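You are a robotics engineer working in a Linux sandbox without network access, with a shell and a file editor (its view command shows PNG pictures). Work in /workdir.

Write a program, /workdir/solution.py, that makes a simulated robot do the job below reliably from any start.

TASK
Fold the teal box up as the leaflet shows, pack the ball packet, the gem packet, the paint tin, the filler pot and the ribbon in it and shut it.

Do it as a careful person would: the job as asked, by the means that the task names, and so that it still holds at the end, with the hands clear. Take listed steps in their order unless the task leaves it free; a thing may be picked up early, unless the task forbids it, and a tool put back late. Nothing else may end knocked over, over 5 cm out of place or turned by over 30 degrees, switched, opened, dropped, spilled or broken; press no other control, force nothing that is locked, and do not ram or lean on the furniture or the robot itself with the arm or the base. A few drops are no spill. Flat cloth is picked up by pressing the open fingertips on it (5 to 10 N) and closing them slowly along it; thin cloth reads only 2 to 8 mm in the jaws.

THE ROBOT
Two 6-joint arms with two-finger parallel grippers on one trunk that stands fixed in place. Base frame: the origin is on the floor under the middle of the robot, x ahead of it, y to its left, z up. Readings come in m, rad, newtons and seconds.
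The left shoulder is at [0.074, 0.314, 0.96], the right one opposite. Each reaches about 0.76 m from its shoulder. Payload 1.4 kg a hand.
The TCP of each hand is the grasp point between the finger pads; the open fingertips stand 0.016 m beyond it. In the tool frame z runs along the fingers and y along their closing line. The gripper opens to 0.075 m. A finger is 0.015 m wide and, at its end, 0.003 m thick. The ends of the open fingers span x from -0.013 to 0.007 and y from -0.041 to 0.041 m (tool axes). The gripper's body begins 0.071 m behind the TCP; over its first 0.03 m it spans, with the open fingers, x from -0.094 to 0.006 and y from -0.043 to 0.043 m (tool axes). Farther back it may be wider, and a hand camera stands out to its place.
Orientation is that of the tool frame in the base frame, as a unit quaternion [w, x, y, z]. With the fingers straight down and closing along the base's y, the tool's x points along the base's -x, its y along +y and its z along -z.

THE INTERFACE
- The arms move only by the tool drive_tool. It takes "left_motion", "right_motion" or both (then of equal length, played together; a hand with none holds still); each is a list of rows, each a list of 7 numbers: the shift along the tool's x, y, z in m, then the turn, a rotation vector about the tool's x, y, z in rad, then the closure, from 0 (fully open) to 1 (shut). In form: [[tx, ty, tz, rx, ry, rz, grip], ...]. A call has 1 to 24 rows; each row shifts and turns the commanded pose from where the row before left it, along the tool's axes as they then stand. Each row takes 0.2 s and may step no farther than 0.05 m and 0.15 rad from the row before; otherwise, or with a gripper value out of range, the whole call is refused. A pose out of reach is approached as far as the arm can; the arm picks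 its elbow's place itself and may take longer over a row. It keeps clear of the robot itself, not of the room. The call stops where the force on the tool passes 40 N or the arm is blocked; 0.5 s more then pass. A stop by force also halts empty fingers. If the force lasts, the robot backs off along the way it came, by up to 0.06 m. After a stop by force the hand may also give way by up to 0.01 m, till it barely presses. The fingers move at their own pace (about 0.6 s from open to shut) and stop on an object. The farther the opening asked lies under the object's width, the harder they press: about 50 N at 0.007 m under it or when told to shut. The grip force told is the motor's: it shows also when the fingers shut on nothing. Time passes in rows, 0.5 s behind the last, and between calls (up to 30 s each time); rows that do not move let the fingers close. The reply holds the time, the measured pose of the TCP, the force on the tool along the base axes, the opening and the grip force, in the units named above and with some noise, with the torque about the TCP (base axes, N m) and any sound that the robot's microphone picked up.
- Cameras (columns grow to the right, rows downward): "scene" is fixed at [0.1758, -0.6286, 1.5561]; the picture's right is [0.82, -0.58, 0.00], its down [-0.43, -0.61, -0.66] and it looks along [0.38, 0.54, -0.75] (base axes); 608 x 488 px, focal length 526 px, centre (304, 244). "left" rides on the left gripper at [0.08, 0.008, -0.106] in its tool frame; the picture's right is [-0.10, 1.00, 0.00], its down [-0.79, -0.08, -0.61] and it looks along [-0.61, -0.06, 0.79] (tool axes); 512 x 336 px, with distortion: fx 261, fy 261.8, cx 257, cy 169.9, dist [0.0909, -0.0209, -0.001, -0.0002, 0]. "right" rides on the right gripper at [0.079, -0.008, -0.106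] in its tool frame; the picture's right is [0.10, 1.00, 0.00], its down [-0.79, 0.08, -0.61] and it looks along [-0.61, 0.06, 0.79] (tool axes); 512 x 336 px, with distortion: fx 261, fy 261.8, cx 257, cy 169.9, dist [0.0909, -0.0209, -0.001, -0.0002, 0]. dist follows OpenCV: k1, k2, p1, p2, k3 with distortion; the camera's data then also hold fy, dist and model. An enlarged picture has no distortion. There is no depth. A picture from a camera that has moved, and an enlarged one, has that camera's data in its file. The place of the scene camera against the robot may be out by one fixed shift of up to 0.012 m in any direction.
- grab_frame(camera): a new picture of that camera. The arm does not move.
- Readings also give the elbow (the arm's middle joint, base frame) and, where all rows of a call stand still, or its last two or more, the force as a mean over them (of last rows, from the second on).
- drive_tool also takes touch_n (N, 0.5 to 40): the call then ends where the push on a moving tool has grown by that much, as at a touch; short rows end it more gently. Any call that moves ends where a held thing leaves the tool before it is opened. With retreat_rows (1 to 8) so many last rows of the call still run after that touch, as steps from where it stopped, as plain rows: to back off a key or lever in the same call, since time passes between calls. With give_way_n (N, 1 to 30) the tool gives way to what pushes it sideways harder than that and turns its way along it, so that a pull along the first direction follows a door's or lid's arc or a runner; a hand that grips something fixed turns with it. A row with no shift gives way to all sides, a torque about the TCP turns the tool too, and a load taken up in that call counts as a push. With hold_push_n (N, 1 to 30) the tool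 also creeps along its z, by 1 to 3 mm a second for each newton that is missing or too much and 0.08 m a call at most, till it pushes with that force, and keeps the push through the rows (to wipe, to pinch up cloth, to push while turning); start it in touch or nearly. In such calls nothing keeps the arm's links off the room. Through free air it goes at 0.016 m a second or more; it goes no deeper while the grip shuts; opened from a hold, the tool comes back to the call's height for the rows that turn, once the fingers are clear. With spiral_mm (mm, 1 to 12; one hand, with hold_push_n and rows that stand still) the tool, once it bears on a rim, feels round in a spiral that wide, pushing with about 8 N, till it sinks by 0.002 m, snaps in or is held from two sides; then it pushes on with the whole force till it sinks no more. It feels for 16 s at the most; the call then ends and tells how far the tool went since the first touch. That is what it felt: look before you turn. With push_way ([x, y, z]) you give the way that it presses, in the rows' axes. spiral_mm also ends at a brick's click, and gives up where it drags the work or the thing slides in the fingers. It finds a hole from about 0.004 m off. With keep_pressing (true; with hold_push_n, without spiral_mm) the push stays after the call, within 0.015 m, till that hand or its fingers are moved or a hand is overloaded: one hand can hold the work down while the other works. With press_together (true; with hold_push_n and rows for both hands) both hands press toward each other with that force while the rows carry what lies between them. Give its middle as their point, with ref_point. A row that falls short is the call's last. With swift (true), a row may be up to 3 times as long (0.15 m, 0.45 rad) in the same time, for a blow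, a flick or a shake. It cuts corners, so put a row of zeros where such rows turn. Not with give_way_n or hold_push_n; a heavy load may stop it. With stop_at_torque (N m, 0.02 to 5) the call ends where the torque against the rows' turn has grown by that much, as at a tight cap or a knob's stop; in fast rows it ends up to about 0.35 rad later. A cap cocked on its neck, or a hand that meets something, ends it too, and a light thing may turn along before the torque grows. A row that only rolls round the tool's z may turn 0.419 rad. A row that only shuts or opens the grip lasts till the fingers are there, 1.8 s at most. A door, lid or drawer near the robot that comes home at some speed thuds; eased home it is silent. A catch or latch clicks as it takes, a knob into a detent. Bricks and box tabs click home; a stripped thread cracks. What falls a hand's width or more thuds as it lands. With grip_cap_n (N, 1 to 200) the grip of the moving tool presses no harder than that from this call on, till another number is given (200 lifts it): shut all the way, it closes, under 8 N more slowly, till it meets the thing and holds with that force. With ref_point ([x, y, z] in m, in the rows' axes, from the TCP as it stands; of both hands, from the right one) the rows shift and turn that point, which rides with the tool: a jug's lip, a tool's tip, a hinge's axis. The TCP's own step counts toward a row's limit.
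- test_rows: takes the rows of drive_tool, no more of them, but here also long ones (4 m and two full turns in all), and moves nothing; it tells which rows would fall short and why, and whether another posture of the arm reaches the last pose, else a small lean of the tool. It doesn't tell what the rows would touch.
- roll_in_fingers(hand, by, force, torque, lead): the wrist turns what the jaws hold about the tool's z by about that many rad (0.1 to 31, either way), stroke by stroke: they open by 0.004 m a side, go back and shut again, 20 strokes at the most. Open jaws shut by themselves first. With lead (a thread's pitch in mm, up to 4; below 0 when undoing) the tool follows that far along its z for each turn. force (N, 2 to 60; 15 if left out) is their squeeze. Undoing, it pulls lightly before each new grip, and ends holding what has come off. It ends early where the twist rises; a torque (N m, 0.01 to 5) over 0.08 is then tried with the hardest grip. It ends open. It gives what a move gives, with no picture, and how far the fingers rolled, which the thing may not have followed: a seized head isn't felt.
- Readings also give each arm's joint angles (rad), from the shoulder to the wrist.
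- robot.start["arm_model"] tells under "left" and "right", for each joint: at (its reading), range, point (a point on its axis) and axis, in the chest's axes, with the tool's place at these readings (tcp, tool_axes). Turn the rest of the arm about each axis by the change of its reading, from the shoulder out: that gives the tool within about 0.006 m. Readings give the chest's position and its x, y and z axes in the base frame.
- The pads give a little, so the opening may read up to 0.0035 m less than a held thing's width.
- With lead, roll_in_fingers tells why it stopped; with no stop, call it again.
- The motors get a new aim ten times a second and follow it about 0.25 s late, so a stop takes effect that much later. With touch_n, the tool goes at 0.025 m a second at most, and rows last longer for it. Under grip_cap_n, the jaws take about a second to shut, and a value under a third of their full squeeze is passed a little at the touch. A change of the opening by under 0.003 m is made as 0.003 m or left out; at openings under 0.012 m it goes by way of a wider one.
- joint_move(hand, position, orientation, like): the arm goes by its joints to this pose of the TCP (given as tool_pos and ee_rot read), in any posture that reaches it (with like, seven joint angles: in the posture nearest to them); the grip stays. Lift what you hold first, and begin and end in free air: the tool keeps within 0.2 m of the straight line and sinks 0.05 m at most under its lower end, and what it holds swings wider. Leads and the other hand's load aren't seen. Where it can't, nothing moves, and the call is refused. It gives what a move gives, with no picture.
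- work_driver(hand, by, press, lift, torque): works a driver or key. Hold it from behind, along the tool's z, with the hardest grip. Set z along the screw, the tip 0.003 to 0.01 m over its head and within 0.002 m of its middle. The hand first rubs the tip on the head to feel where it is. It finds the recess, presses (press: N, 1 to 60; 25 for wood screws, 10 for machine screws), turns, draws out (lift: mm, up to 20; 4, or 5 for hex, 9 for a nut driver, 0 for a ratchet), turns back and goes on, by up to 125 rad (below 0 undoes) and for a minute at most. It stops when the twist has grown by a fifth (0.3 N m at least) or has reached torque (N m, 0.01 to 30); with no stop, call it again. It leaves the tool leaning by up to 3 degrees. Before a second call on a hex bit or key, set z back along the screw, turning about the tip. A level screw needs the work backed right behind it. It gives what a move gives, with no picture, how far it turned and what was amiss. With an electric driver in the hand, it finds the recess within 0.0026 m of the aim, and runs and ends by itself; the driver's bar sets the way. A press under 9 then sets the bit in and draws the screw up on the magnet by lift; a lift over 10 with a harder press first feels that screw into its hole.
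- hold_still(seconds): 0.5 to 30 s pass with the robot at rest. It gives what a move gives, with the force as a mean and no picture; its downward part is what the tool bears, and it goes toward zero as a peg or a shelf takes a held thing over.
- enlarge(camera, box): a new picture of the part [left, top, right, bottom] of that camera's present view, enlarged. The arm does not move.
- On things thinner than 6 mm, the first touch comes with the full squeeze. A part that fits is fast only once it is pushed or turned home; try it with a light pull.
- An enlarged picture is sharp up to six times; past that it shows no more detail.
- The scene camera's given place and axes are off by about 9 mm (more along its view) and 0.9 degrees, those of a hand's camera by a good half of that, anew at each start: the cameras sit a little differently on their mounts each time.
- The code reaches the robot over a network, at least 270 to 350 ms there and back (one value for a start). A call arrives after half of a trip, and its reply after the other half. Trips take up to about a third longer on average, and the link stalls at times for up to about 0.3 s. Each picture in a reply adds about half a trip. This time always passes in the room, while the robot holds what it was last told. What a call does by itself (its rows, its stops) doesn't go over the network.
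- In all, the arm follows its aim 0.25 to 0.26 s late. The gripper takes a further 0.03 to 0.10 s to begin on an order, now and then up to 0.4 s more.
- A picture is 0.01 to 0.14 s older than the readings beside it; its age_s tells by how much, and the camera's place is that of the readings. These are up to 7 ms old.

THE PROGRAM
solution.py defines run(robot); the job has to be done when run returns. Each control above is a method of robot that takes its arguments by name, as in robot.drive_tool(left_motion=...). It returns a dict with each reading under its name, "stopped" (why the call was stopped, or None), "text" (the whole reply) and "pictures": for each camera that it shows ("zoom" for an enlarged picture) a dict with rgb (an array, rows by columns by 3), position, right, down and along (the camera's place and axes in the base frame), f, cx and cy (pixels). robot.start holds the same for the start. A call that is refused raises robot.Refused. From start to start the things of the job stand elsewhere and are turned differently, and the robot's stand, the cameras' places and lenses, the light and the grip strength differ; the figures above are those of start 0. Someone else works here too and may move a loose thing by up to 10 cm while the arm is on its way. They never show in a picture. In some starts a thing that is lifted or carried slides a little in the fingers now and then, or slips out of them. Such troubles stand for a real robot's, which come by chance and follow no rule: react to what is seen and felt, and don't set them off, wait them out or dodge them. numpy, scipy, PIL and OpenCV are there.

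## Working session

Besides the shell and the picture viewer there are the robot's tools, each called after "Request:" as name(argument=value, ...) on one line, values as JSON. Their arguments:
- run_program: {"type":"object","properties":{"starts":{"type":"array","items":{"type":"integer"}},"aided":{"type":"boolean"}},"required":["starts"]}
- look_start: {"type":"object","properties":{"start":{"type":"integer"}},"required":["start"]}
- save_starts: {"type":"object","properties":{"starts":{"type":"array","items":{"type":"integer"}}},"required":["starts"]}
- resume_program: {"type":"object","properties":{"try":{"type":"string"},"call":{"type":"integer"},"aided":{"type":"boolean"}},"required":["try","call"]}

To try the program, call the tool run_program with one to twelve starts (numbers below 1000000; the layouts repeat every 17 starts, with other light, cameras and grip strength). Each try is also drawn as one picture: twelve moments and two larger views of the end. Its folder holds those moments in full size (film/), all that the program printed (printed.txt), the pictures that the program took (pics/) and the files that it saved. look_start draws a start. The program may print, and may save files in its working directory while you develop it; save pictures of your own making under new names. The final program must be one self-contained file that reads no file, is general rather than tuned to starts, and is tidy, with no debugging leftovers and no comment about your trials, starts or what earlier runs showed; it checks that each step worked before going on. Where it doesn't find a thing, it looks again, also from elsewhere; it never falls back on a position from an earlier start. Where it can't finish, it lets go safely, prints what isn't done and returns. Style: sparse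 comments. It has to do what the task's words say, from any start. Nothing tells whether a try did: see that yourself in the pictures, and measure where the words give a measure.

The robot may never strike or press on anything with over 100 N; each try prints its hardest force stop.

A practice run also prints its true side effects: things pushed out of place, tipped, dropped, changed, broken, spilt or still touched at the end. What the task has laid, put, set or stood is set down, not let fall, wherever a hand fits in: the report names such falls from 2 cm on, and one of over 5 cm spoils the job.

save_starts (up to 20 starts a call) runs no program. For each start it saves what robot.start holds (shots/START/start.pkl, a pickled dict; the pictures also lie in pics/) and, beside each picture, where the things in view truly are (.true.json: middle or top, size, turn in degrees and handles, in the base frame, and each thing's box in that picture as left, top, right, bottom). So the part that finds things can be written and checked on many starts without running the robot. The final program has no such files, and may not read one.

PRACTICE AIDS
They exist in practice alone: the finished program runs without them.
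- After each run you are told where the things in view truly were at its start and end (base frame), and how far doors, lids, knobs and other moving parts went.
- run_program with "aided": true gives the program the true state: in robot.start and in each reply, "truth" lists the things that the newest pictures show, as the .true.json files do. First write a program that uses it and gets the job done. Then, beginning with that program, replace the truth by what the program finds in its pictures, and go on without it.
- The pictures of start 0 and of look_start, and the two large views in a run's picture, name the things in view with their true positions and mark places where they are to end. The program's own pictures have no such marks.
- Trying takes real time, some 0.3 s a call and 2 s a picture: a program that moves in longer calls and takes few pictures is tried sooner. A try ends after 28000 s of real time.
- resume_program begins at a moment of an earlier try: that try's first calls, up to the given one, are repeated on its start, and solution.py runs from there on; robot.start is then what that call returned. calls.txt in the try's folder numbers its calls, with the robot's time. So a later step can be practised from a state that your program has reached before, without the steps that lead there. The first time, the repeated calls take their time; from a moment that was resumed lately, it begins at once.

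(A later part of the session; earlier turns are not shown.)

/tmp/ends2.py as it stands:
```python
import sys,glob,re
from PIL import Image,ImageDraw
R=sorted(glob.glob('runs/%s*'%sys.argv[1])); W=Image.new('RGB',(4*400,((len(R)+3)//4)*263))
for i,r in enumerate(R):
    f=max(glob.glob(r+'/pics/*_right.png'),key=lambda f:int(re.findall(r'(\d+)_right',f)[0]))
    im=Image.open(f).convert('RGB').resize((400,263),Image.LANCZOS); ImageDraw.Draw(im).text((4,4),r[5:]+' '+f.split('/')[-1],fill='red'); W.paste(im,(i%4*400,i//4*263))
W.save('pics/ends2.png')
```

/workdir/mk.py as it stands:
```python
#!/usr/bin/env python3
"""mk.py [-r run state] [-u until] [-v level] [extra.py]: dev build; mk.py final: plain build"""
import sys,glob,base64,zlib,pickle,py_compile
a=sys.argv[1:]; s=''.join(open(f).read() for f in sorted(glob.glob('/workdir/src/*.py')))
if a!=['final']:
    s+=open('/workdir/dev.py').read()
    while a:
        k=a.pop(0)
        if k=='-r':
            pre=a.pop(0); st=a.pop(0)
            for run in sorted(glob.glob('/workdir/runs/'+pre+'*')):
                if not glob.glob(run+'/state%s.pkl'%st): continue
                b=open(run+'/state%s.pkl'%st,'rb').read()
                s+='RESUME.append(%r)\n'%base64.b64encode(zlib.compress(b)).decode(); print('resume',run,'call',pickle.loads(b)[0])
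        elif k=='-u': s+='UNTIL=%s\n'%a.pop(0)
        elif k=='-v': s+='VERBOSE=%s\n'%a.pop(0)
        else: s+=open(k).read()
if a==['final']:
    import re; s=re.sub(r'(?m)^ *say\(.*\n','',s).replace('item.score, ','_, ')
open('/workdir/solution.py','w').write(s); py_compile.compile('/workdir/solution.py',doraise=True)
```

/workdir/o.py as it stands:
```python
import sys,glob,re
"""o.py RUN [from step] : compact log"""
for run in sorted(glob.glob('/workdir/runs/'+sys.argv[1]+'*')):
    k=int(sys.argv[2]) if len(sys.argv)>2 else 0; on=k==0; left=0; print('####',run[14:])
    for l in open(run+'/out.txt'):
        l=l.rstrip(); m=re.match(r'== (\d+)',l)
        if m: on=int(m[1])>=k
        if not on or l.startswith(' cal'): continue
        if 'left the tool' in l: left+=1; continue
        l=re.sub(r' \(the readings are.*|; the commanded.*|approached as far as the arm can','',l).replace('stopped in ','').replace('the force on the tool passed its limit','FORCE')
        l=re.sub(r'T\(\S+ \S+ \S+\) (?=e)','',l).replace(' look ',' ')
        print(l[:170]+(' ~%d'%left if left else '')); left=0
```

```bash
cd /workdir && python3 o.py 096 10 | grep -v -E "^  #[0-9]+ (tuck|lag)" | cut -c1-150 | grep -E "####|SPOIL|Trouble|== end|GAVE|goal|root|prop|FORCE|Trace"; python3 /tmp/ends2.py 096
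```

```text
#### 096_start148
  #768 goal (np.float64(84.0), np.float64(0.0), np.float64(57.81386299994378)) 38 T(0.424 -0.034 2 tilt1) top 88 inner 91 lid 8 flap 60 near 91 fw 91
  #773 prop T(0.424 -0.034 2) top 88 inner 91 flap 62 near 91 nw 93
SPOIL flat
Trouble with shutting the lid: the lid doesn't stay shut
  #863 goal (33, 15, 120) 48 T(0.431 -0.094 -1 tilt1) top 89 inner 91 lid 20 flap 120 nw 92 fw 90
  #868 prop T(0.430 -0.094 -1) top 89 inner 91 lid 38 flap 63 nw 92
  #877 root 8 T(0.430 -0.094 -1) top 89 inner 91 back 83 lid 53 nbe 89 fbe 89
== end #924 t=1984 T(0.430 -0.095 -1) back 88 lid 94 near 90 nbe 90 nw 91 fbe 90
#### 096_start150
  #807 goal (np.float64(84.0), np.float64(0.0), np.float64(66.0)) 30 T(0.361 -0.110 -1 tilt1) top 89 inner 90 lid 9 flap 69 fw 90
  #812 prop T(0.361 -0.110 0) top 89 inner 90 flap 62 nw 93
SPOIL 0
Trouble with shutting the lid: spoilt on purpose
  #848 prop T(0.361 -0.116 1) top 89 inner 90 nbe 88 fbe 88
  #856 root 0 T(0.361 -0.116 1) top 89 inner 90 back 85 lid 34 nbe 89 fbe 89
== end #899 t=1925 T(0.361 -0.116 0) back 88 lid 94 near 90 nbe 90 nw 92 fbe 90 fw 89
#### 096_start155
  #812 goal (np.float64(84.0), np.float64(-0.0), np.float64(58.381278957647545)) 30 T(0.398 -0.071 0) top 90 inner 90 lid 8 flap 63 fw 90
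  #817 prop T(0.397 -0.072 -1) top 90 inner 90 flap 64 nw 93
SPOIL flat
Trouble with shutting the lid: the lid doesn't stay shut
  #902 goal (33, 15, 120) 22 T(0.406 -0.128 -2) top 90 inner 90 lid 30 flap 114 fw 90
  #909 prop T(0.407 -0.128 -2) top 90 inner 90 flap 62 nbe 88
  #918 root 0 T(0.407 -0.128 -2) top 90 inner 90 back 82 lid 59 nbe 89 fbe 89
== end #964 t=2060 T(0.406 -0.128 -2) back 88 lid 94 near 90 nbe 90 nw 91 far 90 fbe 90 fw 89
#### 096_start156
  #758 goal (np.float64(84.0), np.float64(0.0), np.float64(61.98211093033906)) 15 T(0.362 -0.188 2 tilt2) top 87 inner 92 lid 10 flap 62 fw 90
  #763 prop T(0.362 -0.187 2) top 87 inner 92 flap 62 fw 90
SPOIL flat
Trouble with shutting the lid: the lid doesn't stay shut
  #864 goal (33, 15, 120) 15 T(0.378 -0.236 4) top 87 inner 92 lid 22 flap 118 fw 90
  #869 prop T(0.378 -0.237 4) top 87 inner 92 lid 38 flap 64 fw 90
  #878 root 22 T(0.378 -0.237 4) top 87 inner 92 back 82 lid 54 nbe 89 fbe 89
== end #924 t=1942 T(0.377 -0.238 4) top 87 back 88 lid 95 near 90 nbe 90 nw 92 far 90 fbe 90 fw 90
#### 096_start157
  #752 goal (np.float64(84.0), np.float64(0.0), np.float64(59.55705773097675)) 38 T(0.381 -0.060 1 tilt1) top 90 lid 9 flap 62 nbe 88 nw 94 fw 91
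  #757 prop T(0.381 -0.060 1) top 90 flap 63 nbe 88 nw 94 fw 91
SPOIL flat
Trouble with shutting the lid: the lid doesn't stay shut
  #843 goal (33, 15, 120) 30 T(0.387 -0.111 2) top 90 inner 90 lid 28 flap 117 nw 93 fw 90
  #848 prop T(0.387 -0.111 2) top 90 lid 40 flap 62 nbe 88 nw 93 fw 90
  #857 root 0 T(0.387 -0.111 2) top 90 inner 90 back 81 lid 58 nbe 89 nw 93 fbe 89
== end #904 t=1909 T(0.387 -0.111 2) back 88 lid 94 near 90 nbe 90 nw 92 fbe 90
#### 096_start162
  #893 goal (np.float64(84.0), np.float64(0.0), np.float64(58.17032522210102)) 38 T(0.403 -0.035 0 tilt2) top 89 inner 90 lid 8 flap 60 fw 90
  #898 prop T(0.400 -0.037 -1) top 89 inner 90 flap 60 nw 93
SPOIL 1
Trouble with shutting the lid: the lid doesn't go down
  #937 prop T(0.400 -0.043 0) top 89 inner 90 flap 58 nbe 87
  #946 root 8 T(0.400 -0.043 0) top 89 inner 90 back 86 lid 48 nbe 89 fbe 89
== end #993 t=2072 T(0.400 -0.043 0) back 88 nbe 90 fbe 90
```

View /workdir/pics/ends2.png

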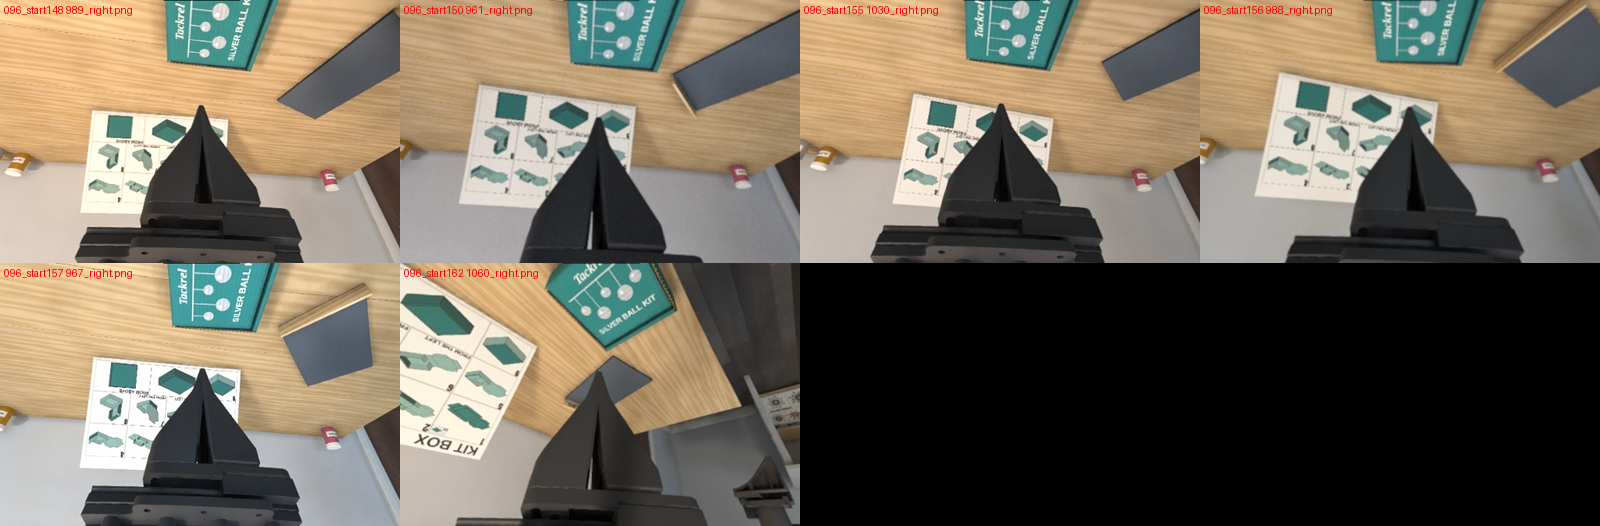

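```bash
cd /workdir && ./mk.py final && grep -n -E "say\(|truth|open\(|pickle|\.npy|print\(" solution.py; wc -l solution.py; awk 'length>130' solution.py | wc -l; python3 -m pyflakes solution.py 2>/dev/null; grep -n "#" solution.py | cut -c1-170; cp solution.py old/final_097.py; rm -rf old/src_097; cp -r src old/src_097; diff old/final_091.py solution.py | grep -c '^[<>]'
```

```text
554:    """One arm: what it was told, where it is meant to be, and how its readings differ from the truth."""
1146:            print(f"A pinch is broken off: {trouble}")
1841:            print(f"Trouble with the {item.name}: {trouble}")
2134:                print(f"The box can't be drawn back from the edge: {trouble}")
2147:                    print(f"The {hand.name} hand can't withdraw: {trouble}")
2156:                print(f"Trouble with {name}: {trouble}")
2168:    print("Not done: " + ", ".join(name for name, _ in steps) if steps else "The box is folded, packed and shut.")
2168 solution.py
5
556:    # joint offsets, base shift, camera shift and turn, give of the big and the small joints under weight
561:    # balls that stand for the hand
854:    # fingertips (x; y from the box's middle; height), the camera's side, and where the fingers point
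870:        # the range of each crease that has moved unseen, and other states that the box may have sprung to
1019:        # a roll begins aslant, the outer finger lower by about the card's thickness
1247:        # a far wall that leans out would hold its ear up in the inner wall's way
1389:            # a hand that stays high has the front wall in its grip too
1435:        # the front ears stand in the way till the inner wall has wedged them back
1493:            # the front wall stands only while the inner wall holds it
1591:        # bare metal shows darker in the box's shade
1596:        # the item's side may have any colour
1662:        # the back wall shoves in what stands out a little there
1880:    # beyond this angle the lid's crease is too weak to take the back wall along
2023:        # the flap is tucked by what is seen from where the hand then is, as the arm's errors change with its posture
2047:                # a flap that has landed on the wall stays there till it is shoved off
105
```

Request:
run_program(starts=[163,164,165,166,167,168,169,170,171,172,173,174], aided=false)

```text
start 163: the program ran to its end; ended at 2294 s after 1008 calls; force stops 0; side effects: none; picture: runs/097_start163/film.png
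truly, at the start (base frame, m): teal box middle [0.379, -0.173, 0.741], turned -162.0 degrees; ball packet middle [0.435, 0.218, 0.758], turned 98.0 degrees; teal box inside top [0.379, -0.175, 0.743], turned -162.0 degrees; gem packet middle [0.508, 0.269, 0.757], turned 98.0 degrees; paint tin middle [0.602, 0.202, 0.758], turned 98.0 degrees; filler pot middle [0.59, 0.281, 0.758], turned 98.0 degrees; ribbon middle [0.52, 0.19, 0.757], turned 98.0 degrees; teal box right front ear middle [0.241, -0.1, 0.741], turned to -0.0 degrees (shut 90.0, open 0.0); supplies board middle [0.502, 0.228, 0.758], turned 98.0 degrees; teal box front wall middle [0.343, -0.066, 0.741], turned to -0.0 degrees (shut 90.0, open 0.0); teal box wall top middle [0.334, -0.037, 0.741], turned to -0.0 degrees (shut 90.0, open 0.0); teal box inner wall middle [0.324, -0.009, 0.741], turned to -0.0 degrees (shut 90.0, open 0.0); teal box right side middle [0.276, -0.207, 0.741], turned to -0.0 degrees (shut 90.0, open 0.0); teal box left front ear middle [0.446, -0.032, 0.741], turned to -0.0 degrees (shut 90.0, open 0.0); teal box left side middle [0.481, -0.139, 0.741], turned to -0.0 degrees (shut 90.0, open 0.0); teal box right back ear middle [0.311, -0.314, 0.741], turned to 0.0 degrees (shut 90.0, open 0.0)
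truly, at the end (base frame, m): teal box middle [0.398, -0.028, 0.741], turned 179.0 degrees; ball packet middle [0.438, 0.011, 0.753], turned 87.0 degrees; teal box inside top [0.398, -0.03, 0.743], turned 179.0 degrees; gem packet middle [0.361, -0.033, 0.752], turned 179.0 degrees; filler pot middle [0.372, -0.08, 0.753], turned 7.0 degrees; ribbon middle [0.366, 0.009, 0.752], turned 23.0 degrees; teal box lid flap middle [0.391, -0.338, 0.773], turned to 67.5 degrees (shut 90.0, open 0.0); teal box right lid wing middle [0.317, -0.25, 0.769], turned to 92.5 degrees (shut 90.0, open 0.0); teal box lid middle [0.393, -0.249, 0.749], turned to -0.9 degrees (shut 90.0, open 0.0); teal box left lid wing middle [0.47, -0.254, 0.769], turned to 91.4 degrees (shut 90.0, open 0.0); supplies board middle [0.502, 0.228, 0.758], turned 98.0 degrees; teal box back wall middle [0.396, -0.141, 0.743], turned to 3.6 degrees (shut 90.0, open 0.0); teal box right back ear middle [0.344, -0.112, 0.768], turned to 87.0 degrees (shut 90.0, open 0.0); teal box left back ear middle [0.449, -0.115, 0.768], turned to 86.4 degrees (shut 90.0, open 0.0)
truly, parts that move: teal box right front ear turns from 90 (shut) to 0 (open) degrees: -0 at the start, -1.5 to 130.3 on the way, 89.6 at the end; teal box front wall turns from 90 (shut) to 0 (open) degrees: -0 at the start, -3.8 to 90.6 on the way, 89.5 at the end; teal box wall top turns from 90 (shut) to 0 (open) degrees: -0 at the start, -0.1 to 92.9 on the way, 87.5 at the end; teal box inner wall turns from 90 (shut) to 0 (open) degrees: -0 at the start, -0 to 103 on the way, 91.7 at the end; teal box right side turns from 90 (shut) to 0 (open) degrees: -0 at the start, -0 to 126.7 on the way, 89.3 at the end; teal box left front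 ear turns from 90 (shut) to 0 (open) degrees: -0 at the start, -1.9 to 131.6 on the way, 89.6 at the end; teal box left side turns from 90 (shut) to 0 (open) degrees: -0 at the start, -0 to 134 on the way, 89.1 at the end; teal box right back ear turns from 90 (shut) to 0 (open) degrees: 0 at the start, 0 to 148.7 on the way, 87 at the end
A pinch is broken off: the card isn't in the fingers
Trouble with packing: the paint tin doesn't stay in its place
Trouble with packing: the paint tin doesn't lie in the box
Trouble with packing: the ball packet doesn't lie in the box
Trouble with packing: the ball packet doesn't stay in its place
Trouble with packing: the ball packet doesn't stay in its place
Not done: packing, shutting the lid

start 164: the program ran to its end; ended at 1809 s after 861 calls; force stops 0; side effects: none; picture: runs/097_start164/film.png
truly, at the start (base frame, m): teal box middle [0.367, -0.236, 0.741], turned 157.0 degrees; ball packet middle [0.462, 0.123, 0.758], turned -128.0 degrees; teal box inside top [0.366, -0.237, 0.743], turned 157.0 degrees; gem packet middle [0.374, 0.14, 0.757], turned -128.0 degrees; paint tin middle [0.357, 0.254, 0.758], turned -128.0 degrees; filler pot middle [0.308, 0.19, 0.758], turned -128.0 degrees; ribbon middle [0.423, 0.203, 0.757], turned -128.0 degrees; teal box right front ear middle [0.31, -0.09, 0.741], turned to -0.0 degrees (shut 90.0, open 0.0); teal box right side middle [0.267, -0.194, 0.741], turned to -0.0 degrees (shut 90.0, open 0.0); supplies board middle [0.408, 0.164, 0.758], turned -128.0 degrees; teal box front wall middle [0.411, -0.131, 0.741], turned to -0.0 degrees (shut 90.0, open 0.0); teal box wall top middle [0.422, -0.103, 0.741], turned to -0.0 degrees (shut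 90.0, open 0.0); teal box inner wall middle [0.433, -0.076, 0.741], turned to -0.0 degrees (shut 90.0, open 0.0); teal box right back ear middle [0.224, -0.298, 0.741], turned to 0.0 degrees (shut 90.0, open 0.0); teal box back wall middle [0.324, -0.34, 0.741], turned to -0.0 degrees (shut 90.0, open 0.0); teal box left front ear middle [0.51, -0.173, 0.741], turned to -0.0 degrees (shut 90.0, open 0.0)
truly, at the end (base frame, m): teal box middle [0.368, -0.141, 0.741], turned -178.0 degrees; ball packet middle [0.404, -0.111, 0.753], turned -178.0 degrees; teal box inside top [0.368, -0.143, 0.743], turned -178.0 degrees; gem packet middle [0.327, -0.147, 0.752], turned -178.0 degrees; paint tin middle [0.336, -0.102, 0.753], turned 159.0 degrees; filler pot middle [0.347, -0.194, 0.753], turned 174.0 degrees; ribbon middle [0.401, -0.166, 0.752], turned 174.0 degrees; teal box right back ear middle [0.319, -0.226, 0.768], turned to 89.5 degrees (shut 90.0, open 0.0); teal box back wall middle [0.371, -0.229, 0.768], turned to 87.6 degrees (shut 90.0, open 0.0); teal box left back ear middle [0.423, -0.223, 0.768], turned to 89.4 degrees (shut 90.0, open 0.0); teal box lid middle [0.368, -0.148, 0.795], turned to 92.2 degrees (shut 90.0, open 0.0); teal box right lid wing middle [0.292, -0.147, 0.774], turned to 93.1 degrees (shut 90.0, open 0.0); teal box right side middle [0.286, -0.144, 0.768], turned to 90.1 degrees (shut 90.0, open 0.0); supplies board middle [0.408, 0.164, 0.758], turned -128.0 degrees; teal box left lid wing middle [0.445, -0.142, 0.774], turned to 89.0 degrees (shut 90.0, open 0.0); leaflet middle [0.627, -0.254, 0.873], turned -97.0 degrees
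truly, parts that move: teal box right front ear turns from 90 (shut) to 0 (open) degrees: -0 at the start, -6.7 to 130.6 on the way, 89.6 at the end; teal box right side turns from 90 (shut) to 0 (open) degrees: -0 at the start, -0 to 139.3 on the way, 90.1 at the end; teal box front wall turns from 90 (shut) to 0 (open) degrees: -0 at the start, -2.1 to 90.5 on the way, 89.5 at the end; teal box wall top turns from 90 (shut) to 0 (open) degrees: -0 at the start, -0.1 to 96.4 on the way, 89.4 at the end; teal box inner wall turns from 90 (shut) to 0 (open) degrees: -0 at the start, -0 to 103.1 on the way, 89.9 at the end; teal box right back ear turns from 90 (shut) to 0 (open) degrees: 0 at the start, -6.7 to 148.4 on the way, 89.5 at the end; teal box back wall turns from 90 (shut) to 0 (open) degrees: -0 at the start, -1.3 to 87.6 on the way, 87.6 at the end; teal box left front ear turns from 90 (shut) to 0 (open) degrees: -0 at the start, -9.1 to 131.8 on the way, 89.6 at the end
A pinch is broken off: the card isn't in the fingers
The box is folded, packed and shut.

start 165: the program ran to its end; ended at 1899 s after 897 calls; force stops 0; side effects: none; picture: runs/097_start165/film.png
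truly, at the start (base frame, m): teal box middle [0.503, -0.131, 0.741], turned 169.0 degrees; ball packet middle [0.491, 0.269, 0.758], turned 65.0 degrees; teal box inside top [0.503, -0.133, 0.743], turned 169.0 degrees; gem packet middle [0.58, 0.272, 0.757], turned 65.0 degrees; paint tin middle [0.623, 0.164, 0.758], turned 65.0 degrees; filler pot middle [0.656, 0.237, 0.758], turned 65.0 degrees; ribbon middle [0.547, 0.199, 0.757], turned 65.0 degrees; teal box right side middle [0.397, -0.112, 0.741], turned to -0.0 degrees (shut 90.0, open 0.0); teal box right front ear middle [0.417, -0.001, 0.741], turned to -0.0 degrees (shut 90.0, open 0.0); teal box right back ear middle [0.376, -0.222, 0.741], turned to 0.0 degrees (shut 90.0, open 0.0); teal box front wall middle [0.524, -0.02, 0.741], turned to -0.0 degrees (shut 90.0, open 0.0); teal box wall top middle [0.529, 0.009, 0.741], turned to -0.0 degrees (shut 90.0, open 0.0); teal box back wall middle [0.482, -0.243, 0.741], turned to -0.0 degrees (shut 90.0, open 0.0); teal box inner wall middle [0.535, 0.038, 0.741], turned to -0.0 degrees (shut 90.0, open 0.0); teal box right lid wing middle [0.366, -0.334, 0.741], turned to 0.0 degrees (shut 90.0, open 0.0); supplies board middle [0.553, 0.24, 0.758], turned 65.0 degrees
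truly, at the end (base frame, m): teal box middle [0.419, -0.028, 0.741], turned -178.0 degrees; ball packet middle [0.453, 0.0, 0.753], turned 1.0 degrees; teal box inside top [0.419, -0.029, 0.743], turned -178.0 degrees; gem packet middle [0.376, -0.036, 0.752], turned 0.0 degrees; paint tin middle [0.387, 0.008, 0.753], turned -8.0 degrees; filler pot middle [0.396, -0.086, 0.753], turned -23.0 degrees; ribbon middle [0.448, -0.056, 0.752], turned 9.0 degrees; supplies board middle [0.553, 0.24, 0.758], turned 65.0 degrees; teal box right back ear middle [0.369, -0.113, 0.768], turned to 89.5 degrees (shut 90.0, open 0.0); teal box back wall middle [0.422, -0.115, 0.768], turned to 87.6 degrees (shut 90.0, open 0.0)
truly, parts that move: teal box right side turns from 90 (shut) to 0 (open) degrees: -0 at the start, -0 to 135.5 on the way, 90.4 at the end; teal box right front ear turns from 90 (shut) to 0 (open) degrees: -0 at the start, -2.2 to 130.7 on the way, 89.6 at the end; teal box right back ear turns from 90 (shut) to 0 (open) degrees: 0 at the start, -2.2 to 147.8 on the way, 89.5 at the end; teal box front wall turns from 90 (shut) to 0 (open) degrees: -0 at the start, -3.9 to 90.5 on the way, 89.5 at the end; teal box wall top turns from 90 (shut) to 0 (open) degrees: -0 at the start, -0.1 to 102.7 on the way, 89.8 at the end; teal box back wall turns from 90 (shut) to 0 (open) degrees: -0 at the start, -1.4 to 88.7 on the way, 87.6 at the end; teal box inner wall turns from 90 (shut) to 0 (open) degrees: -0 at the start, -3.2 to 106.3 on the way, 89.4 at the end; teal box right lid wing turns from 90 (shut) to 0 (open) degrees: 0 at the start, 0 to 155 on the way, 90.6 at the end
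The box is folded, packed and shut.

start 166: the program ran to its end; ended at 1908 s after 876 calls; force stops 0; side effects: none; picture: runs/097_start166/film.png
truly, at the start (base frame, m): teal box middle [0.465, -0.131, 0.741], turned 157.0 degrees; ball packet middle [0.428, 0.271, 0.758], turned 76.0 degrees; teal box inside top [0.464, -0.132, 0.743], turned 157.0 degrees; gem packet middle [0.515, 0.29, 0.757], turned 76.0 degrees; paint tin middle [0.576, 0.192, 0.758], turned 76.0 degrees; filler pot middle [0.596, 0.269, 0.758], turned 76.0 degrees; ribbon middle [0.496, 0.212, 0.757], turned 76.0 degrees; teal box right side middle [0.365, -0.088, 0.741], turned to -0.0 degrees (shut 90.0, open 0.0); teal box right back ear middle [0.321, -0.192, 0.741], turned to 0.0 degrees (shut 90.0, open 0.0); teal box right front ear middle [0.41, 0.015, 0.741], turned to -0.0 degrees (shut 90.0, open 0.0); teal box back wall middle [0.421, -0.235, 0.741], turned to -0.0 degrees (shut 90.0, open 0.0); teal box right lid wing middle [0.287, -0.299, 0.741], turned to 0.0 degrees (shut 90.0, open 0.0); teal box front wall middle [0.509, -0.027, 0.741], turned to -0.0 degrees (shut 90.0, open 0.0); teal box wall top middle [0.521, 0.001, 0.741], turned to -0.0 degrees (shut 90.0, open 0.0); teal box lid middle [0.378, -0.334, 0.741], turned to 0.0 degrees (shut 90.0, open 0.0); teal box inner wall middle [0.532, 0.028, 0.741], turned to -0.0 degrees (shut 90.0, open 0.0)
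truly, at the end (base frame, m): teal box middle [0.402, -0.037, 0.741], turned -180.0 degrees; ball packet middle [0.438, -0.01, 0.753], turned 0.0 degrees; teal box inside top [0.402, -0.038, 0.743], turned -180.0 degrees; gem packet middle [0.359, -0.039, 0.752], turned -1.0 degrees; paint tin middle [0.37, 0.007, 0.753], turned 1.0 degrees; filler pot middle [0.379, -0.092, 0.753], turned -14.0 degrees; ribbon middle [0.427, -0.06, 0.752], turned -14.0 degrees; supplies board middle [0.494, 0.254, 0.758], turned 76.0 degrees; teal box right back ear middle [0.35, -0.12, 0.768], turned to 89.5 degrees (shut 90.0, open 0.0); teal box back wall middle [0.403, -0.124, 0.768], turned to 87.7 degrees (shut 90.0, open 0.0); teal box left back ear middle [0.455, -0.12, 0.768], turned to 89.5 degrees (shut 90.0, open 0.0)
truly, parts that move: teal box right side turns from 90 (shut) to 0 (open) degrees: -0 at the start, -0 to 116.8 on the way, 89.6 at the end; teal box right back ear turns from 90 (shut) to 0 (open) degrees: 0 at the start, -3.8 to 147.4 on the way, 89.5 at the end; teal box right front ear turns from 90 (shut) to 0 (open) degrees: -0 at the start, -1.6 to 129.9 on the way, 89.6 at the end; teal box back wall turns from 90 (shut) to 0 (open) degrees: -0 at the start, -1 to 88.8 on the way, 87.7 at the end; teal box right lid wing turns from 90 (shut) to 0 (open) degrees: 0 at the start, 0 to 156.2 on the way, 91.1 at the end; teal box front wall turns from 90 (shut) to 0 (open) degrees: -0 at the start, -4.7 to 90.5 on the way, 89.5 at the end; teal box wall top turns from 90 (shut) to 0 (open) degrees: -0 at the start, -0.1 to 96.8 on the way, 89 at the end; teal box lid turns from 90 (shut) to 0 (open) degrees: 0 at the start, -5.2 to 94.3 on the way,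 94.3 at the end
A pinch is broken off: the card isn't in the fingers
A pinch is broken off: the card isn't in the fingers
The box is folded, packed and shut.

start 167: the program ran to its end; ended at 1993 s after 976 calls; force stops 0; side effects: none; picture: runs/097_start167/film.png
truly, at the start (base frame, m): teal box middle [0.4, -0.221, 0.741], turned 176.0 degrees; ball packet middle [0.499, 0.128, 0.758], turned -136.0 degrees; teal box inside top [0.4, -0.223, 0.743], turned 176.0 degrees; gem packet middle [0.415, 0.158, 0.757], turned -136.0 degrees; paint tin middle [0.415, 0.273, 0.758], turned -136.0 degrees; filler pot middle [0.358, 0.218, 0.758], turned -136.0 degrees; ribbon middle [0.473, 0.213, 0.757], turned -136.0 degrees; teal box right front ear middle [0.299, -0.102, 0.741], turned to -0.0 degrees (shut 90.0, open 0.0); supplies board middle [0.452, 0.177, 0.758], turned -136.0 degrees; teal box wall top middle [0.409, -0.078, 0.741], turned to -0.0 degrees (shut 90.0, open 0.0); teal box inner wall middle [0.411, -0.049, 0.741], turned to -0.0 degrees (shut 90.0, open 0.0); teal box front wall middle [0.407, -0.108, 0.741], turned to -0.0 degrees (shut 90.0, open 0.0); teal box right side middle [0.292, -0.214, 0.741], turned to -0.0 degrees (shut 90.0, open 0.0); teal box left front ear middle [0.515, -0.115, 0.741], turned to -0.0 degrees (shut 90.0, open 0.0); teal box right back ear middle [0.285, -0.327, 0.741], turned to 0.0 degrees (shut 90.0, open 0.0); teal box left side middle [0.508, -0.228, 0.741], turned to -0.0 degrees (shut 90.0, open 0.0)
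truly, at the end (base frame, m): teal box middle [0.386, -0.126, 0.741], turned -179.0 degrees; ball packet middle [0.422, -0.098, 0.753], turned -179.0 degrees; teal box inside top [0.386, -0.128, 0.743], turned -179.0 degrees; gem packet middle [0.343, -0.129, 0.752], turned -179.0 degrees; paint tin middle [0.356, -0.085, 0.753], turned 136.0 degrees; filler pot middle [0.363, -0.177, 0.753], turned 151.0 degrees; ribbon middle [0.411, -0.152, 0.752], turned 120.0 degrees; teal box right back ear middle [0.335, -0.21, 0.768], turned to 89.5 degrees (shut 90.0, open 0.0); teal box back wall middle [0.388, -0.214, 0.768], turned to 87.7 degrees (shut 90.0, open 0.0); teal box left back ear middle [0.44, -0.209, 0.768], turned to 89.5 degrees (shut 90.0, open 0.0); teal box right lid wing middle [0.31, -0.132, 0.771], turned to 91.1 degrees (shut 90.0, open 0.0); teal box lid middle [0.386, -0.133, 0.792], turned to 94.2 degrees (shut 90.0, open 0.0); teal box right side middle [0.305, -0.127, 0.768], turned to 89.6 degrees (shut 90.0, open 0.0); supplies board middle [0.452, 0.177, 0.758], turned -136.0 degrees; teal box left lid wing middle [0.464, -0.129, 0.771], turned to 88.6 degrees (shut 90.0, open 0.0)
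truly, parts that move: teal box right front ear turns from 90 (shut) to 0 (open) degrees: -0 at the start, -0.8 to 130.7 on the way, 89.6 at the end; teal box wall top turns from 90 (shut) to 0 (open) degrees: -0 at the start, -0.1 to 98.5 on the way, 90.6 at the end; teal box inner wall turns from 90 (shut) to 0 (open) degrees: -0 at the start, -2 to 102.1 on the way, 88.7 at the end; teal box front wall turns from 90 (shut) to 0 (open) degrees: -0 at the start, -4.2 to 90.5 on the way, 89.5 at the end; teal box right side turns from 90 (shut) to 0 (open) degrees: -0 at the start, -0 to 129.5 on the way, 89.6 at the end; teal box left front ear turns from 90 (shut) to 0 (open) degrees: -0 at the start, -23.3 to 131.3 on the way, 89.6 at the end; teal box right back ear turns from 90 (shut) to 0 (open) degrees: 0 at the start, 0 to 148.6 on the way, 89.5 at the end; teal box left side turns from 90 (shut) to 0 (open) degrees: -0 at the start, -0 to 146.3 on the way, 89.3 at the end
A pinch is broken off: the card isn't in the fingers
Trouble with the side walls: the box has been moved
A pinch is broken off: the card isn't in the fingers
The box is folded, packed and shut.

start 168: the program ran to its end; ended at 1976 s after 923 calls; force stops 0; side effects: filler pot was let fall 4 cm into its place; picture: runs/097_start168/film.png
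truly, at the start (base frame, m): teal box middle [0.363, -0.133, 0.741], turned -164.0 degrees; ball packet middle [0.441, 0.253, 0.758], turned 125.0 degrees; teal box inside top [0.364, -0.134, 0.743], turned -164.0 degrees; gem packet middle [0.483, 0.331, 0.757], turned 125.0 degrees; paint tin middle [0.597, 0.313, 0.758], turned 125.0 degrees; filler pot middle [0.551, 0.379, 0.758], turned 125.0 degrees; ribbon middle [0.529, 0.266, 0.757], turned 125.0 degrees; teal box right front ear middle [0.228, -0.054, 0.741], turned to -0.0 degrees (shut 90.0, open 0.0); teal box front wall middle [0.332, -0.024, 0.741], turned to -0.0 degrees (shut 90.0, open 0.0); teal box wall top middle [0.324, 0.005, 0.741], turned to -0.0 degrees (shut 90.0, open 0.0); teal box inner wall middle [0.316, 0.033, 0.741], turned to -0.0 degrees (shut 90.0, open 0.0); teal box right side middle [0.259, -0.163, 0.741], turned to -0.0 degrees (shut 90.0, open 0.0); teal box left front ear middle [0.436, 0.005, 0.741], turned to -0.0 degrees (shut 90.0, open 0.0); teal box left side middle [0.467, -0.103, 0.741], turned to -0.0 degrees (shut 90.0, open 0.0); supplies board middle [0.496, 0.292, 0.758], turned 125.0 degrees; teal box right back ear middle [0.291, -0.271, 0.741], turned to 0.0 degrees (shut 90.0, open 0.0)
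truly, at the end (base frame, m): teal box middle [0.407, -0.03, 0.741], turned 179.0 degrees; ball packet middle [0.449, -0.003, 0.753], turned 178.0 degrees; gem packet middle [0.37, -0.032, 0.752], turned 178.0 degrees; filler pot middle [0.541, 0.324, 0.771], turned -37.0 degrees; ribbon middle [0.526, 0.263, 0.757], turned 134.0 degrees; teal box lid flap middle [0.401, -0.34, 0.762], turned to 68.5 degrees (shut 90.0, open 0.0); teal box right lid wing middle [0.327, -0.253, 0.762], turned to 93.1 degrees (shut 90.0, open 0.0); teal box lid middle [0.402, -0.251, 0.742], turned to -0.9 degrees (shut 90.0, open 0.0); supplies board middle [0.496, 0.292, 0.758], turned 125.0 degrees; teal box left lid wing middle [0.479, -0.256, 0.763], turned to 91.2 degrees (shut 90.0, open 0.0); teal box back wall middle [0.405, -0.143, 0.742], turned to 0.7 degrees (shut 90.0, open 0.0); teal box right back ear middle [0.353, -0.113, 0.768], turned to 86.9 degrees (shut 90.0, open 0.0)
truly, parts that move: teal box right front ear turns from 90 (shut) to 0 (open) degrees: -0 at the start, -1.1 to 130.5 on the way, 89.6 at the end; teal box front wall turns from 90 (shut) to 0 (open) degrees: -0 at the start, -3 to 90.5 on the way, 89.5 at the end; teal box wall top turns from 90 (shut) to 0 (open) degrees: -0 at the start, -0.1 to 99.8 on the way, 88.8 at the end; teal box inner wall turns from 90 (shut) to 0 (open) degrees: -0 at the start, -0 to 108.7 on the way, 90.4 at the end; teal box right side turns from 90 (shut) to 0 (open) degrees: -0 at the start, -0 to 130.4 on the way, 89.2 at the end; teal box left front ear turns from 90 (shut) to 0 (open) degrees: -0 at the start, -3.8 to 131 on the way, 89.6 at the end; teal box left side turns from 90 (shut) to 0 (open) degrees: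 -0 at the start, -0 to 137.3 on the way, 89.2 at the end; teal box right back ear turns from 90 (shut) to 0 (open) degrees: 0 at the start, 0 to 148.6 on the way, 86.9 at the end
A pinch is broken off: the card isn't in the fingers
Trouble with the filler pot: it has slipped
Trouble with the filler pot: it has slipped
Trouble with packing: the filler pot isn't to be seen
Trouble with packing: the filler pot isn't to be seen
Trouble with packing: the filler pot isn't to be seen
Trouble with packing: the filler pot isn't to be seen
Trouble with packing: the filler pot isn't to be seen
Not done: packing, shutting the lid

start 169: the program ran to its end; ended at 1959 s after 922 calls; force stops 0; side effects: none; picture: runs/097_start169/film.png
truly, at the start (base frame, m): teal box middle [0.497, -0.162, 0.741], turned 164.0 degrees; ball packet middle [0.517, 0.182, 0.758], turned -109.0 degrees; teal box inside top [0.497, -0.164, 0.743], turned 164.0 degrees; gem packet middle [0.429, 0.17, 0.757], turned -109.0 degrees; paint tin middle [0.376, 0.272, 0.758], turned -109.0 degrees; filler pot middle [0.35, 0.196, 0.758], turned -109.0 degrees; ribbon middle [0.454, 0.246, 0.757], turned -109.0 degrees; teal box right side middle [0.393, -0.131, 0.741], turned to -0.0 degrees (shut 90.0, open 0.0); teal box right front ear middle [0.425, -0.024, 0.741], turned to -0.0 degrees (shut 90.0, open 0.0); teal box right back ear middle [0.362, -0.239, 0.741], turned to 0.0 degrees (shut 90.0, open 0.0); supplies board middle [0.453, 0.204, 0.758], turned -109.0 degrees; teal box front wall middle [0.529, -0.053, 0.741], turned to -0.0 degrees (shut 90.0, open 0.0); teal box wall top middle [0.538, -0.025, 0.741], turned to -0.0 degrees (shut 90.0, open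 0.0); teal box inner wall middle [0.546, 0.004, 0.741], turned to -0.0 degrees (shut 90.0, open 0.0); teal box back wall middle [0.465, -0.271, 0.741], turned to -0.0 degrees (shut 90.0, open 0.0); teal box right lid wing middle [0.34, -0.35, 0.741], turned to 0.0 degrees (shut 90.0, open 0.0)
truly, at the end (base frame, m): teal box middle [0.397, -0.049, 0.741], turned -179.0 degrees; ball packet middle [0.431, -0.02, 0.753], turned -179.0 degrees; teal box inside top [0.397, -0.051, 0.743], turned -179.0 degrees; gem packet middle [0.357, -0.054, 0.752], turned 1.0 degrees; paint tin middle [0.364, -0.01, 0.753], turned 163.0 degrees; filler pot middle [0.376, -0.099, 0.753], turned 178.0 degrees; ribbon middle [0.428, -0.081, 0.752], turned -93.0 degrees; supplies board middle [0.453, 0.204, 0.758], turned -109.0 degrees; teal box right back ear middle [0.347, -0.134, 0.768], turned to 89.5 degrees (shut 90.0, open 0.0); teal box back wall middle [0.399, -0.137, 0.768], turned to 87.7 degrees (shut 90.0, open 0.0); teal box left back ear middle [0.452, -0.131, 0.768], turned to 89.5 degrees (shut 90.0, open 0.0)
truly, parts that move: teal box right side turns from 90 (shut) to 0 (open) degrees: -0 at the start, -0 to 137.5 on the way, 89.9 at the end; teal box right front ear turns from 90 (shut) to 0 (open) degrees: -0 at the start, -6 to 131 on the way, 89.6 at the end; teal box right back ear turns from 90 (shut) to 0 (open) degrees: 0 at the start, -5.9 to 147.9 on the way, 89.5 at the end; teal box front wall turns from 90 (shut) to 0 (open) degrees: -0 at the start, -1.7 to 90.5 on the way, 89.5 at the end; teal box wall top turns from 90 (shut) to 0 (open) degrees: -0 at the start, -0.1 to 97.3 on the way, 90.9 at the end; teal box inner wall turns from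 90 (shut) to 0 (open) degrees: -0 at the start, -0 to 108 on the way, 88.4 at the end; teal box back wall turns from 90 (shut) to 0 (open) degrees: -0 at the start, -0.6 to 88.7 on the way, 87.7 at the end; teal box right lid wing turns from 90 (shut) to 0 (open) degrees: 0 at the start, 0 to 152.6 on the way, 88.8 at the end
A pinch is broken off: the card isn't in the fingers
The box is folded, packed and shut.

start 170: the program ran to its end; ended at 1724 s after 805 calls; force stops 0; side effects: none; picture: runs/097_start170/film.png
truly, at the start (base frame, m): teal box middle [0.507, -0.121, 0.741], turned 179.0 degrees; ball packet middle [0.526, 0.318, 0.758], turned 34.0 degrees; teal box inside top [0.507, -0.123, 0.743], turned 179.0 degrees; gem packet middle [0.605, 0.275, 0.757], turned 34.0 degrees; paint tin middle [0.586, 0.161, 0.758], turned 34.0 degrees; filler pot middle [0.652, 0.206, 0.758], turned 34.0 degrees; ribbon middle [0.539, 0.23, 0.757], turned 34.0 degrees; teal box right front ear middle [0.401, -0.007, 0.741], turned to -0.0 degrees (shut 90.0, open 0.0); teal box right side middle [0.399, -0.119, 0.741], turned to -0.0 degrees (shut 90.0, open 0.0); teal box right back ear middle [0.397, -0.232, 0.741], turned to 0.0 degrees (shut 90.0, open 0.0); teal box front wall middle [0.509, -0.008, 0.741], turned to -0.0 degrees (shut 90.0, open 0.0); teal box wall top middle [0.509, 0.022, 0.741], turned to -0.0 degrees (shut 90.0, open 0.0); teal box inner wall middle [0.51, 0.051, 0.741], turned to -0.0 degrees (shut 90.0, open 0.0); teal box back wall middle [0.505, -0.234, 0.741], turned to -0.0 degrees (shut 90.0, open 0.0); teal box right lid wing middle [0.406, -0.344, 0.741], turned to 0.0 degrees (shut 90.0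, open 0.0); teal box left front ear middle [0.617, -0.01, 0.741], turned to -0.0 degrees (shut 90.0, open 0.0)
truly, at the end (base frame, m): teal box middle [0.416, -0.024, 0.741], turned -177.0 degrees; ball packet middle [0.451, 0.005, 0.753], turned 2.0 degrees; teal box inside top [0.416, -0.026, 0.743], turned -177.0 degrees; gem packet middle [0.376, -0.029, 0.752], turned 2.0 degrees; paint tin middle [0.385, 0.012, 0.753], turned -38.0 degrees; filler pot middle [0.397, -0.083, 0.753], turned -39.0 degrees; ribbon middle [0.442, -0.051, 0.752], turned -38.0 degrees; supplies board middle [0.565, 0.262, 0.758], turned 34.0 degrees; teal box right back ear middle [0.367, -0.11, 0.768], turned to 89.5 degrees (shut 90.0, open 0.0); teal box back wall middle [0.42, -0.112, 0.768], turned to 87.7 degrees (shut 90.0, open 0.0)
truly, parts that move: teal box right front ear turns from 90 (shut) to 0 (open) degrees: -0 at the start, -6.6 to 130.2 on the way, 89.6 at the end; teal box right side turns from 90 (shut) to 0 (open) degrees: -0 at the start, -0 to 137.8 on the way, 89.5 at the end; teal box right back ear turns from 90 (shut) to 0 (open) degrees: 0 at the start, -6.6 to 149.3 on the way, 89.5 at the end; teal box front wall turns from 90 (shut) to 0 (open) degrees: -0 at the start, -3.6 to 90.5 on the way, 89.5 at the end; teal box wall top turns from 90 (shut) to 0 (open) degrees: -0 at the start, -0.1 to 97.5 on the way, 89.3 at the end; teal box inner wall turns from 90 (shut) to 0 (open) degrees: -0 at the start, -0 to 106.2 on the way, 89.9 at the end; teal box back wall turns from 90 (shut) to 0 (open) degrees: -0 at the start, -0.8 to 88.1 on the way, 87.7 at the end; teal box right lid wing turns from 90 (shut) to 0 (open) degrees: 0 at the start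, 0 to 157 on the way, 91.6 at the end
The box is folded, packed and shut.

start 171: the program ran to its end; ended at 1733 s after 830 calls; force stops 0; side effects: none; picture: runs/097_start171/film.png
truly, at the start (base frame, m): teal box middle [0.382, -0.198, 0.741], turned 170.0 degrees; ball packet middle [0.508, 0.204, 0.758], turned -39.0 degrees; teal box inside top [0.382, -0.2, 0.743], turned 170.0 degrees; gem packet middle [0.49, 0.117, 0.757], turned -39.0 degrees; paint tin middle [0.375, 0.102, 0.758], turned -39.0 degrees; filler pot middle [0.438, 0.052, 0.758], turned -39.0 degrees; ribbon middle [0.427, 0.167, 0.757], turned -39.0 degrees; teal box right side middle [0.276, -0.18, 0.741], turned to -0.0 degrees (shut 90.0, open 0.0); teal box front wall middle [0.401, -0.087, 0.741], turned to -0.0 degrees (shut 90.0, open 0.0); teal box right front ear middle [0.294, -0.069, 0.741], turned to -0.0 degrees (shut 90.0, open 0.0); teal box back wall middle [0.363, -0.31, 0.741], turned to -0.0 degrees (shut 90.0, open 0.0); teal box wall top middle [0.406, -0.057, 0.741], turned to -0.0 degrees (shut 90.0, open 0.0); teal box right back ear middle [0.257, -0.291, 0.741], turned to 0.0 degrees (shut 90.0, open 0.0); teal box left side middle [0.489, -0.216, 0.741], turned to -0.0 degrees (shut 90.0, open 0.0); teal box inner wall middle [0.411, -0.028, 0.741], turned to -0.0 degrees (shut 90.0, open 0.0); teal box left front ear middle [0.507, -0.105, 0.741], turned to -0.0 degrees (shut 90.0, open 0.0)
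truly, at the end (base frame, m): teal box middle [0.372, -0.16, 0.741], turned -179.0 degrees; ball packet middle [0.41, -0.132, 0.753], turned 1.0 degrees; teal box inside top [0.372, -0.162, 0.743], turned -179.0 degrees; gem packet middle [0.339, -0.167, 0.752], turned -14.0 degrees; paint tin middle [0.341, -0.12, 0.753], turned -97.0 degrees; filler pot middle [0.345, -0.217, 0.753], turned -97.0 degrees; ribbon middle [0.402, -0.188, 0.752], turned -113.0 degrees; teal box right back ear middle [0.321, -0.244, 0.768], turned to 89.5 degrees (shut 90.0, open 0.0); teal box back wall middle [0.374, -0.248, 0.768], turned to 87.7 degrees (shut 90.0, open 0.0); teal box left back ear middle [0.426, -0.243, 0.768], turned to 89.5 degrees (shut 90.0, open 0.0); teal box lid middle [0.372, -0.167, 0.792], turned to 94.2 degrees (shut 90.0, open 0.0); teal box right lid wing middle [0.296, -0.166, 0.771], turned to 91.2 degrees (shut 90.0, open 0.0); teal box right side middle [0.291, -0.161, 0.768], turned to 89.6 degrees (shut 90.0, open 0.0); teal box left lid wing middle [0.449, -0.163, 0.771], turned to 92.0 degrees (shut 90.0, open 0.0); teal box left side middle [0.454, -0.159, 0.768], turned to 89.6 degrees (shut 90.0, open 0.0); supplies board middle [0.466, 0.151, 0.758], turned -39.0 degrees
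truly, parts that move: teal box right side turns from 90 (shut) to 0 (open) degrees: -0 at the start, -0 to 127.1 on the way, 89.6 at the end; teal box front wall turns from 90 (shut) to 0 (open) degrees: -0 at the start, -3.6 to 90.5 on the way, 89.5 at the end; teal box right front ear turns from 90 (shut) to 0 (open) degrees: -0 at the start, -1.4 to 130.8 on the way, 89.6 at the end; teal box back wall turns from 90 (shut) to 0 (open) degrees: -0 at the start, -1.4 to 87.7 on the way, 87.7 at the end; teal box wall top turns from 90 (shut) to 0 (open) degrees: -0 at the start, -0.1 to 96.6 on the way, 90.2 at the end; teal box right back ear turns from 90 (shut) to 0 (open) degrees: 0 at the start, 0 to 148.5 on the way, 89.5 at the end; teal box left side turns from 90 (shut) to 0 (open) degrees: -0 at the start, -0 to 145.9 on the way, 89.6 at the end; teal box inner wall turns from 90 (shut) to 0 (open) degrees: -0 at the start, -0 to 102.4 on the way, 89.1 at the end
A pinch is broken off: stopped in row 7 (right hand): the arm was blocked; the commanded pose is now the measured one
The box is folded, packed and shut.

start 172: the program ran to its end; ended at 1924 s after 878 calls; force stops 0; side effects: none; picture: runs/097_start172/film.png
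truly, at the start (base frame, m): teal box middle [0.464, -0.191, 0.741], turned 162.0 degrees; ball packet middle [0.401, 0.278, 0.758], turned 47.0 degrees; teal box inside top [0.464, -0.193, 0.743], turned 162.0 degrees; gem packet middle [0.487, 0.253, 0.757], turned 47.0 degrees; paint tin middle [0.493, 0.138, 0.758], turned 47.0 degrees; filler pot middle [0.548, 0.196, 0.758], turned 47.0 degrees; ribbon middle [0.432, 0.195, 0.757], turned 47.0 degrees; teal box right side middle [0.361, -0.157, 0.741], turned to -0.0 degrees (shut 90.0, open 0.0); teal box right front ear middle [0.397, -0.05, 0.741], turned to -0.0 degrees (shut 90.0, open 0.0); supplies board middle [0.451, 0.232, 0.758], turned 47.0 degrees; teal box right back ear middle [0.326, -0.264, 0.741], turned to 0.0 degrees (shut 90.0, open 0.0); teal box front wall middle [0.499, -0.083, 0.741], turned to -0.0 degrees (shut 90.0, open 0.0); teal box wall top middle [0.509, -0.055, 0.741], turned to -0.0 degrees (shut 90.0, open 0.0); teal box inner wall middle [0.518, -0.027, 0.741], turned to -0.0 degrees (shut 90.0, open 0.0); teal box back wall middle [0.429, -0.299, 0.741], turned to -0.0 degrees (shut 90.0, open 0.0); teal box left side middle [0.567, -0.225, 0.741], turned to -0.0 degrees (shut 90.0, open 0.0)
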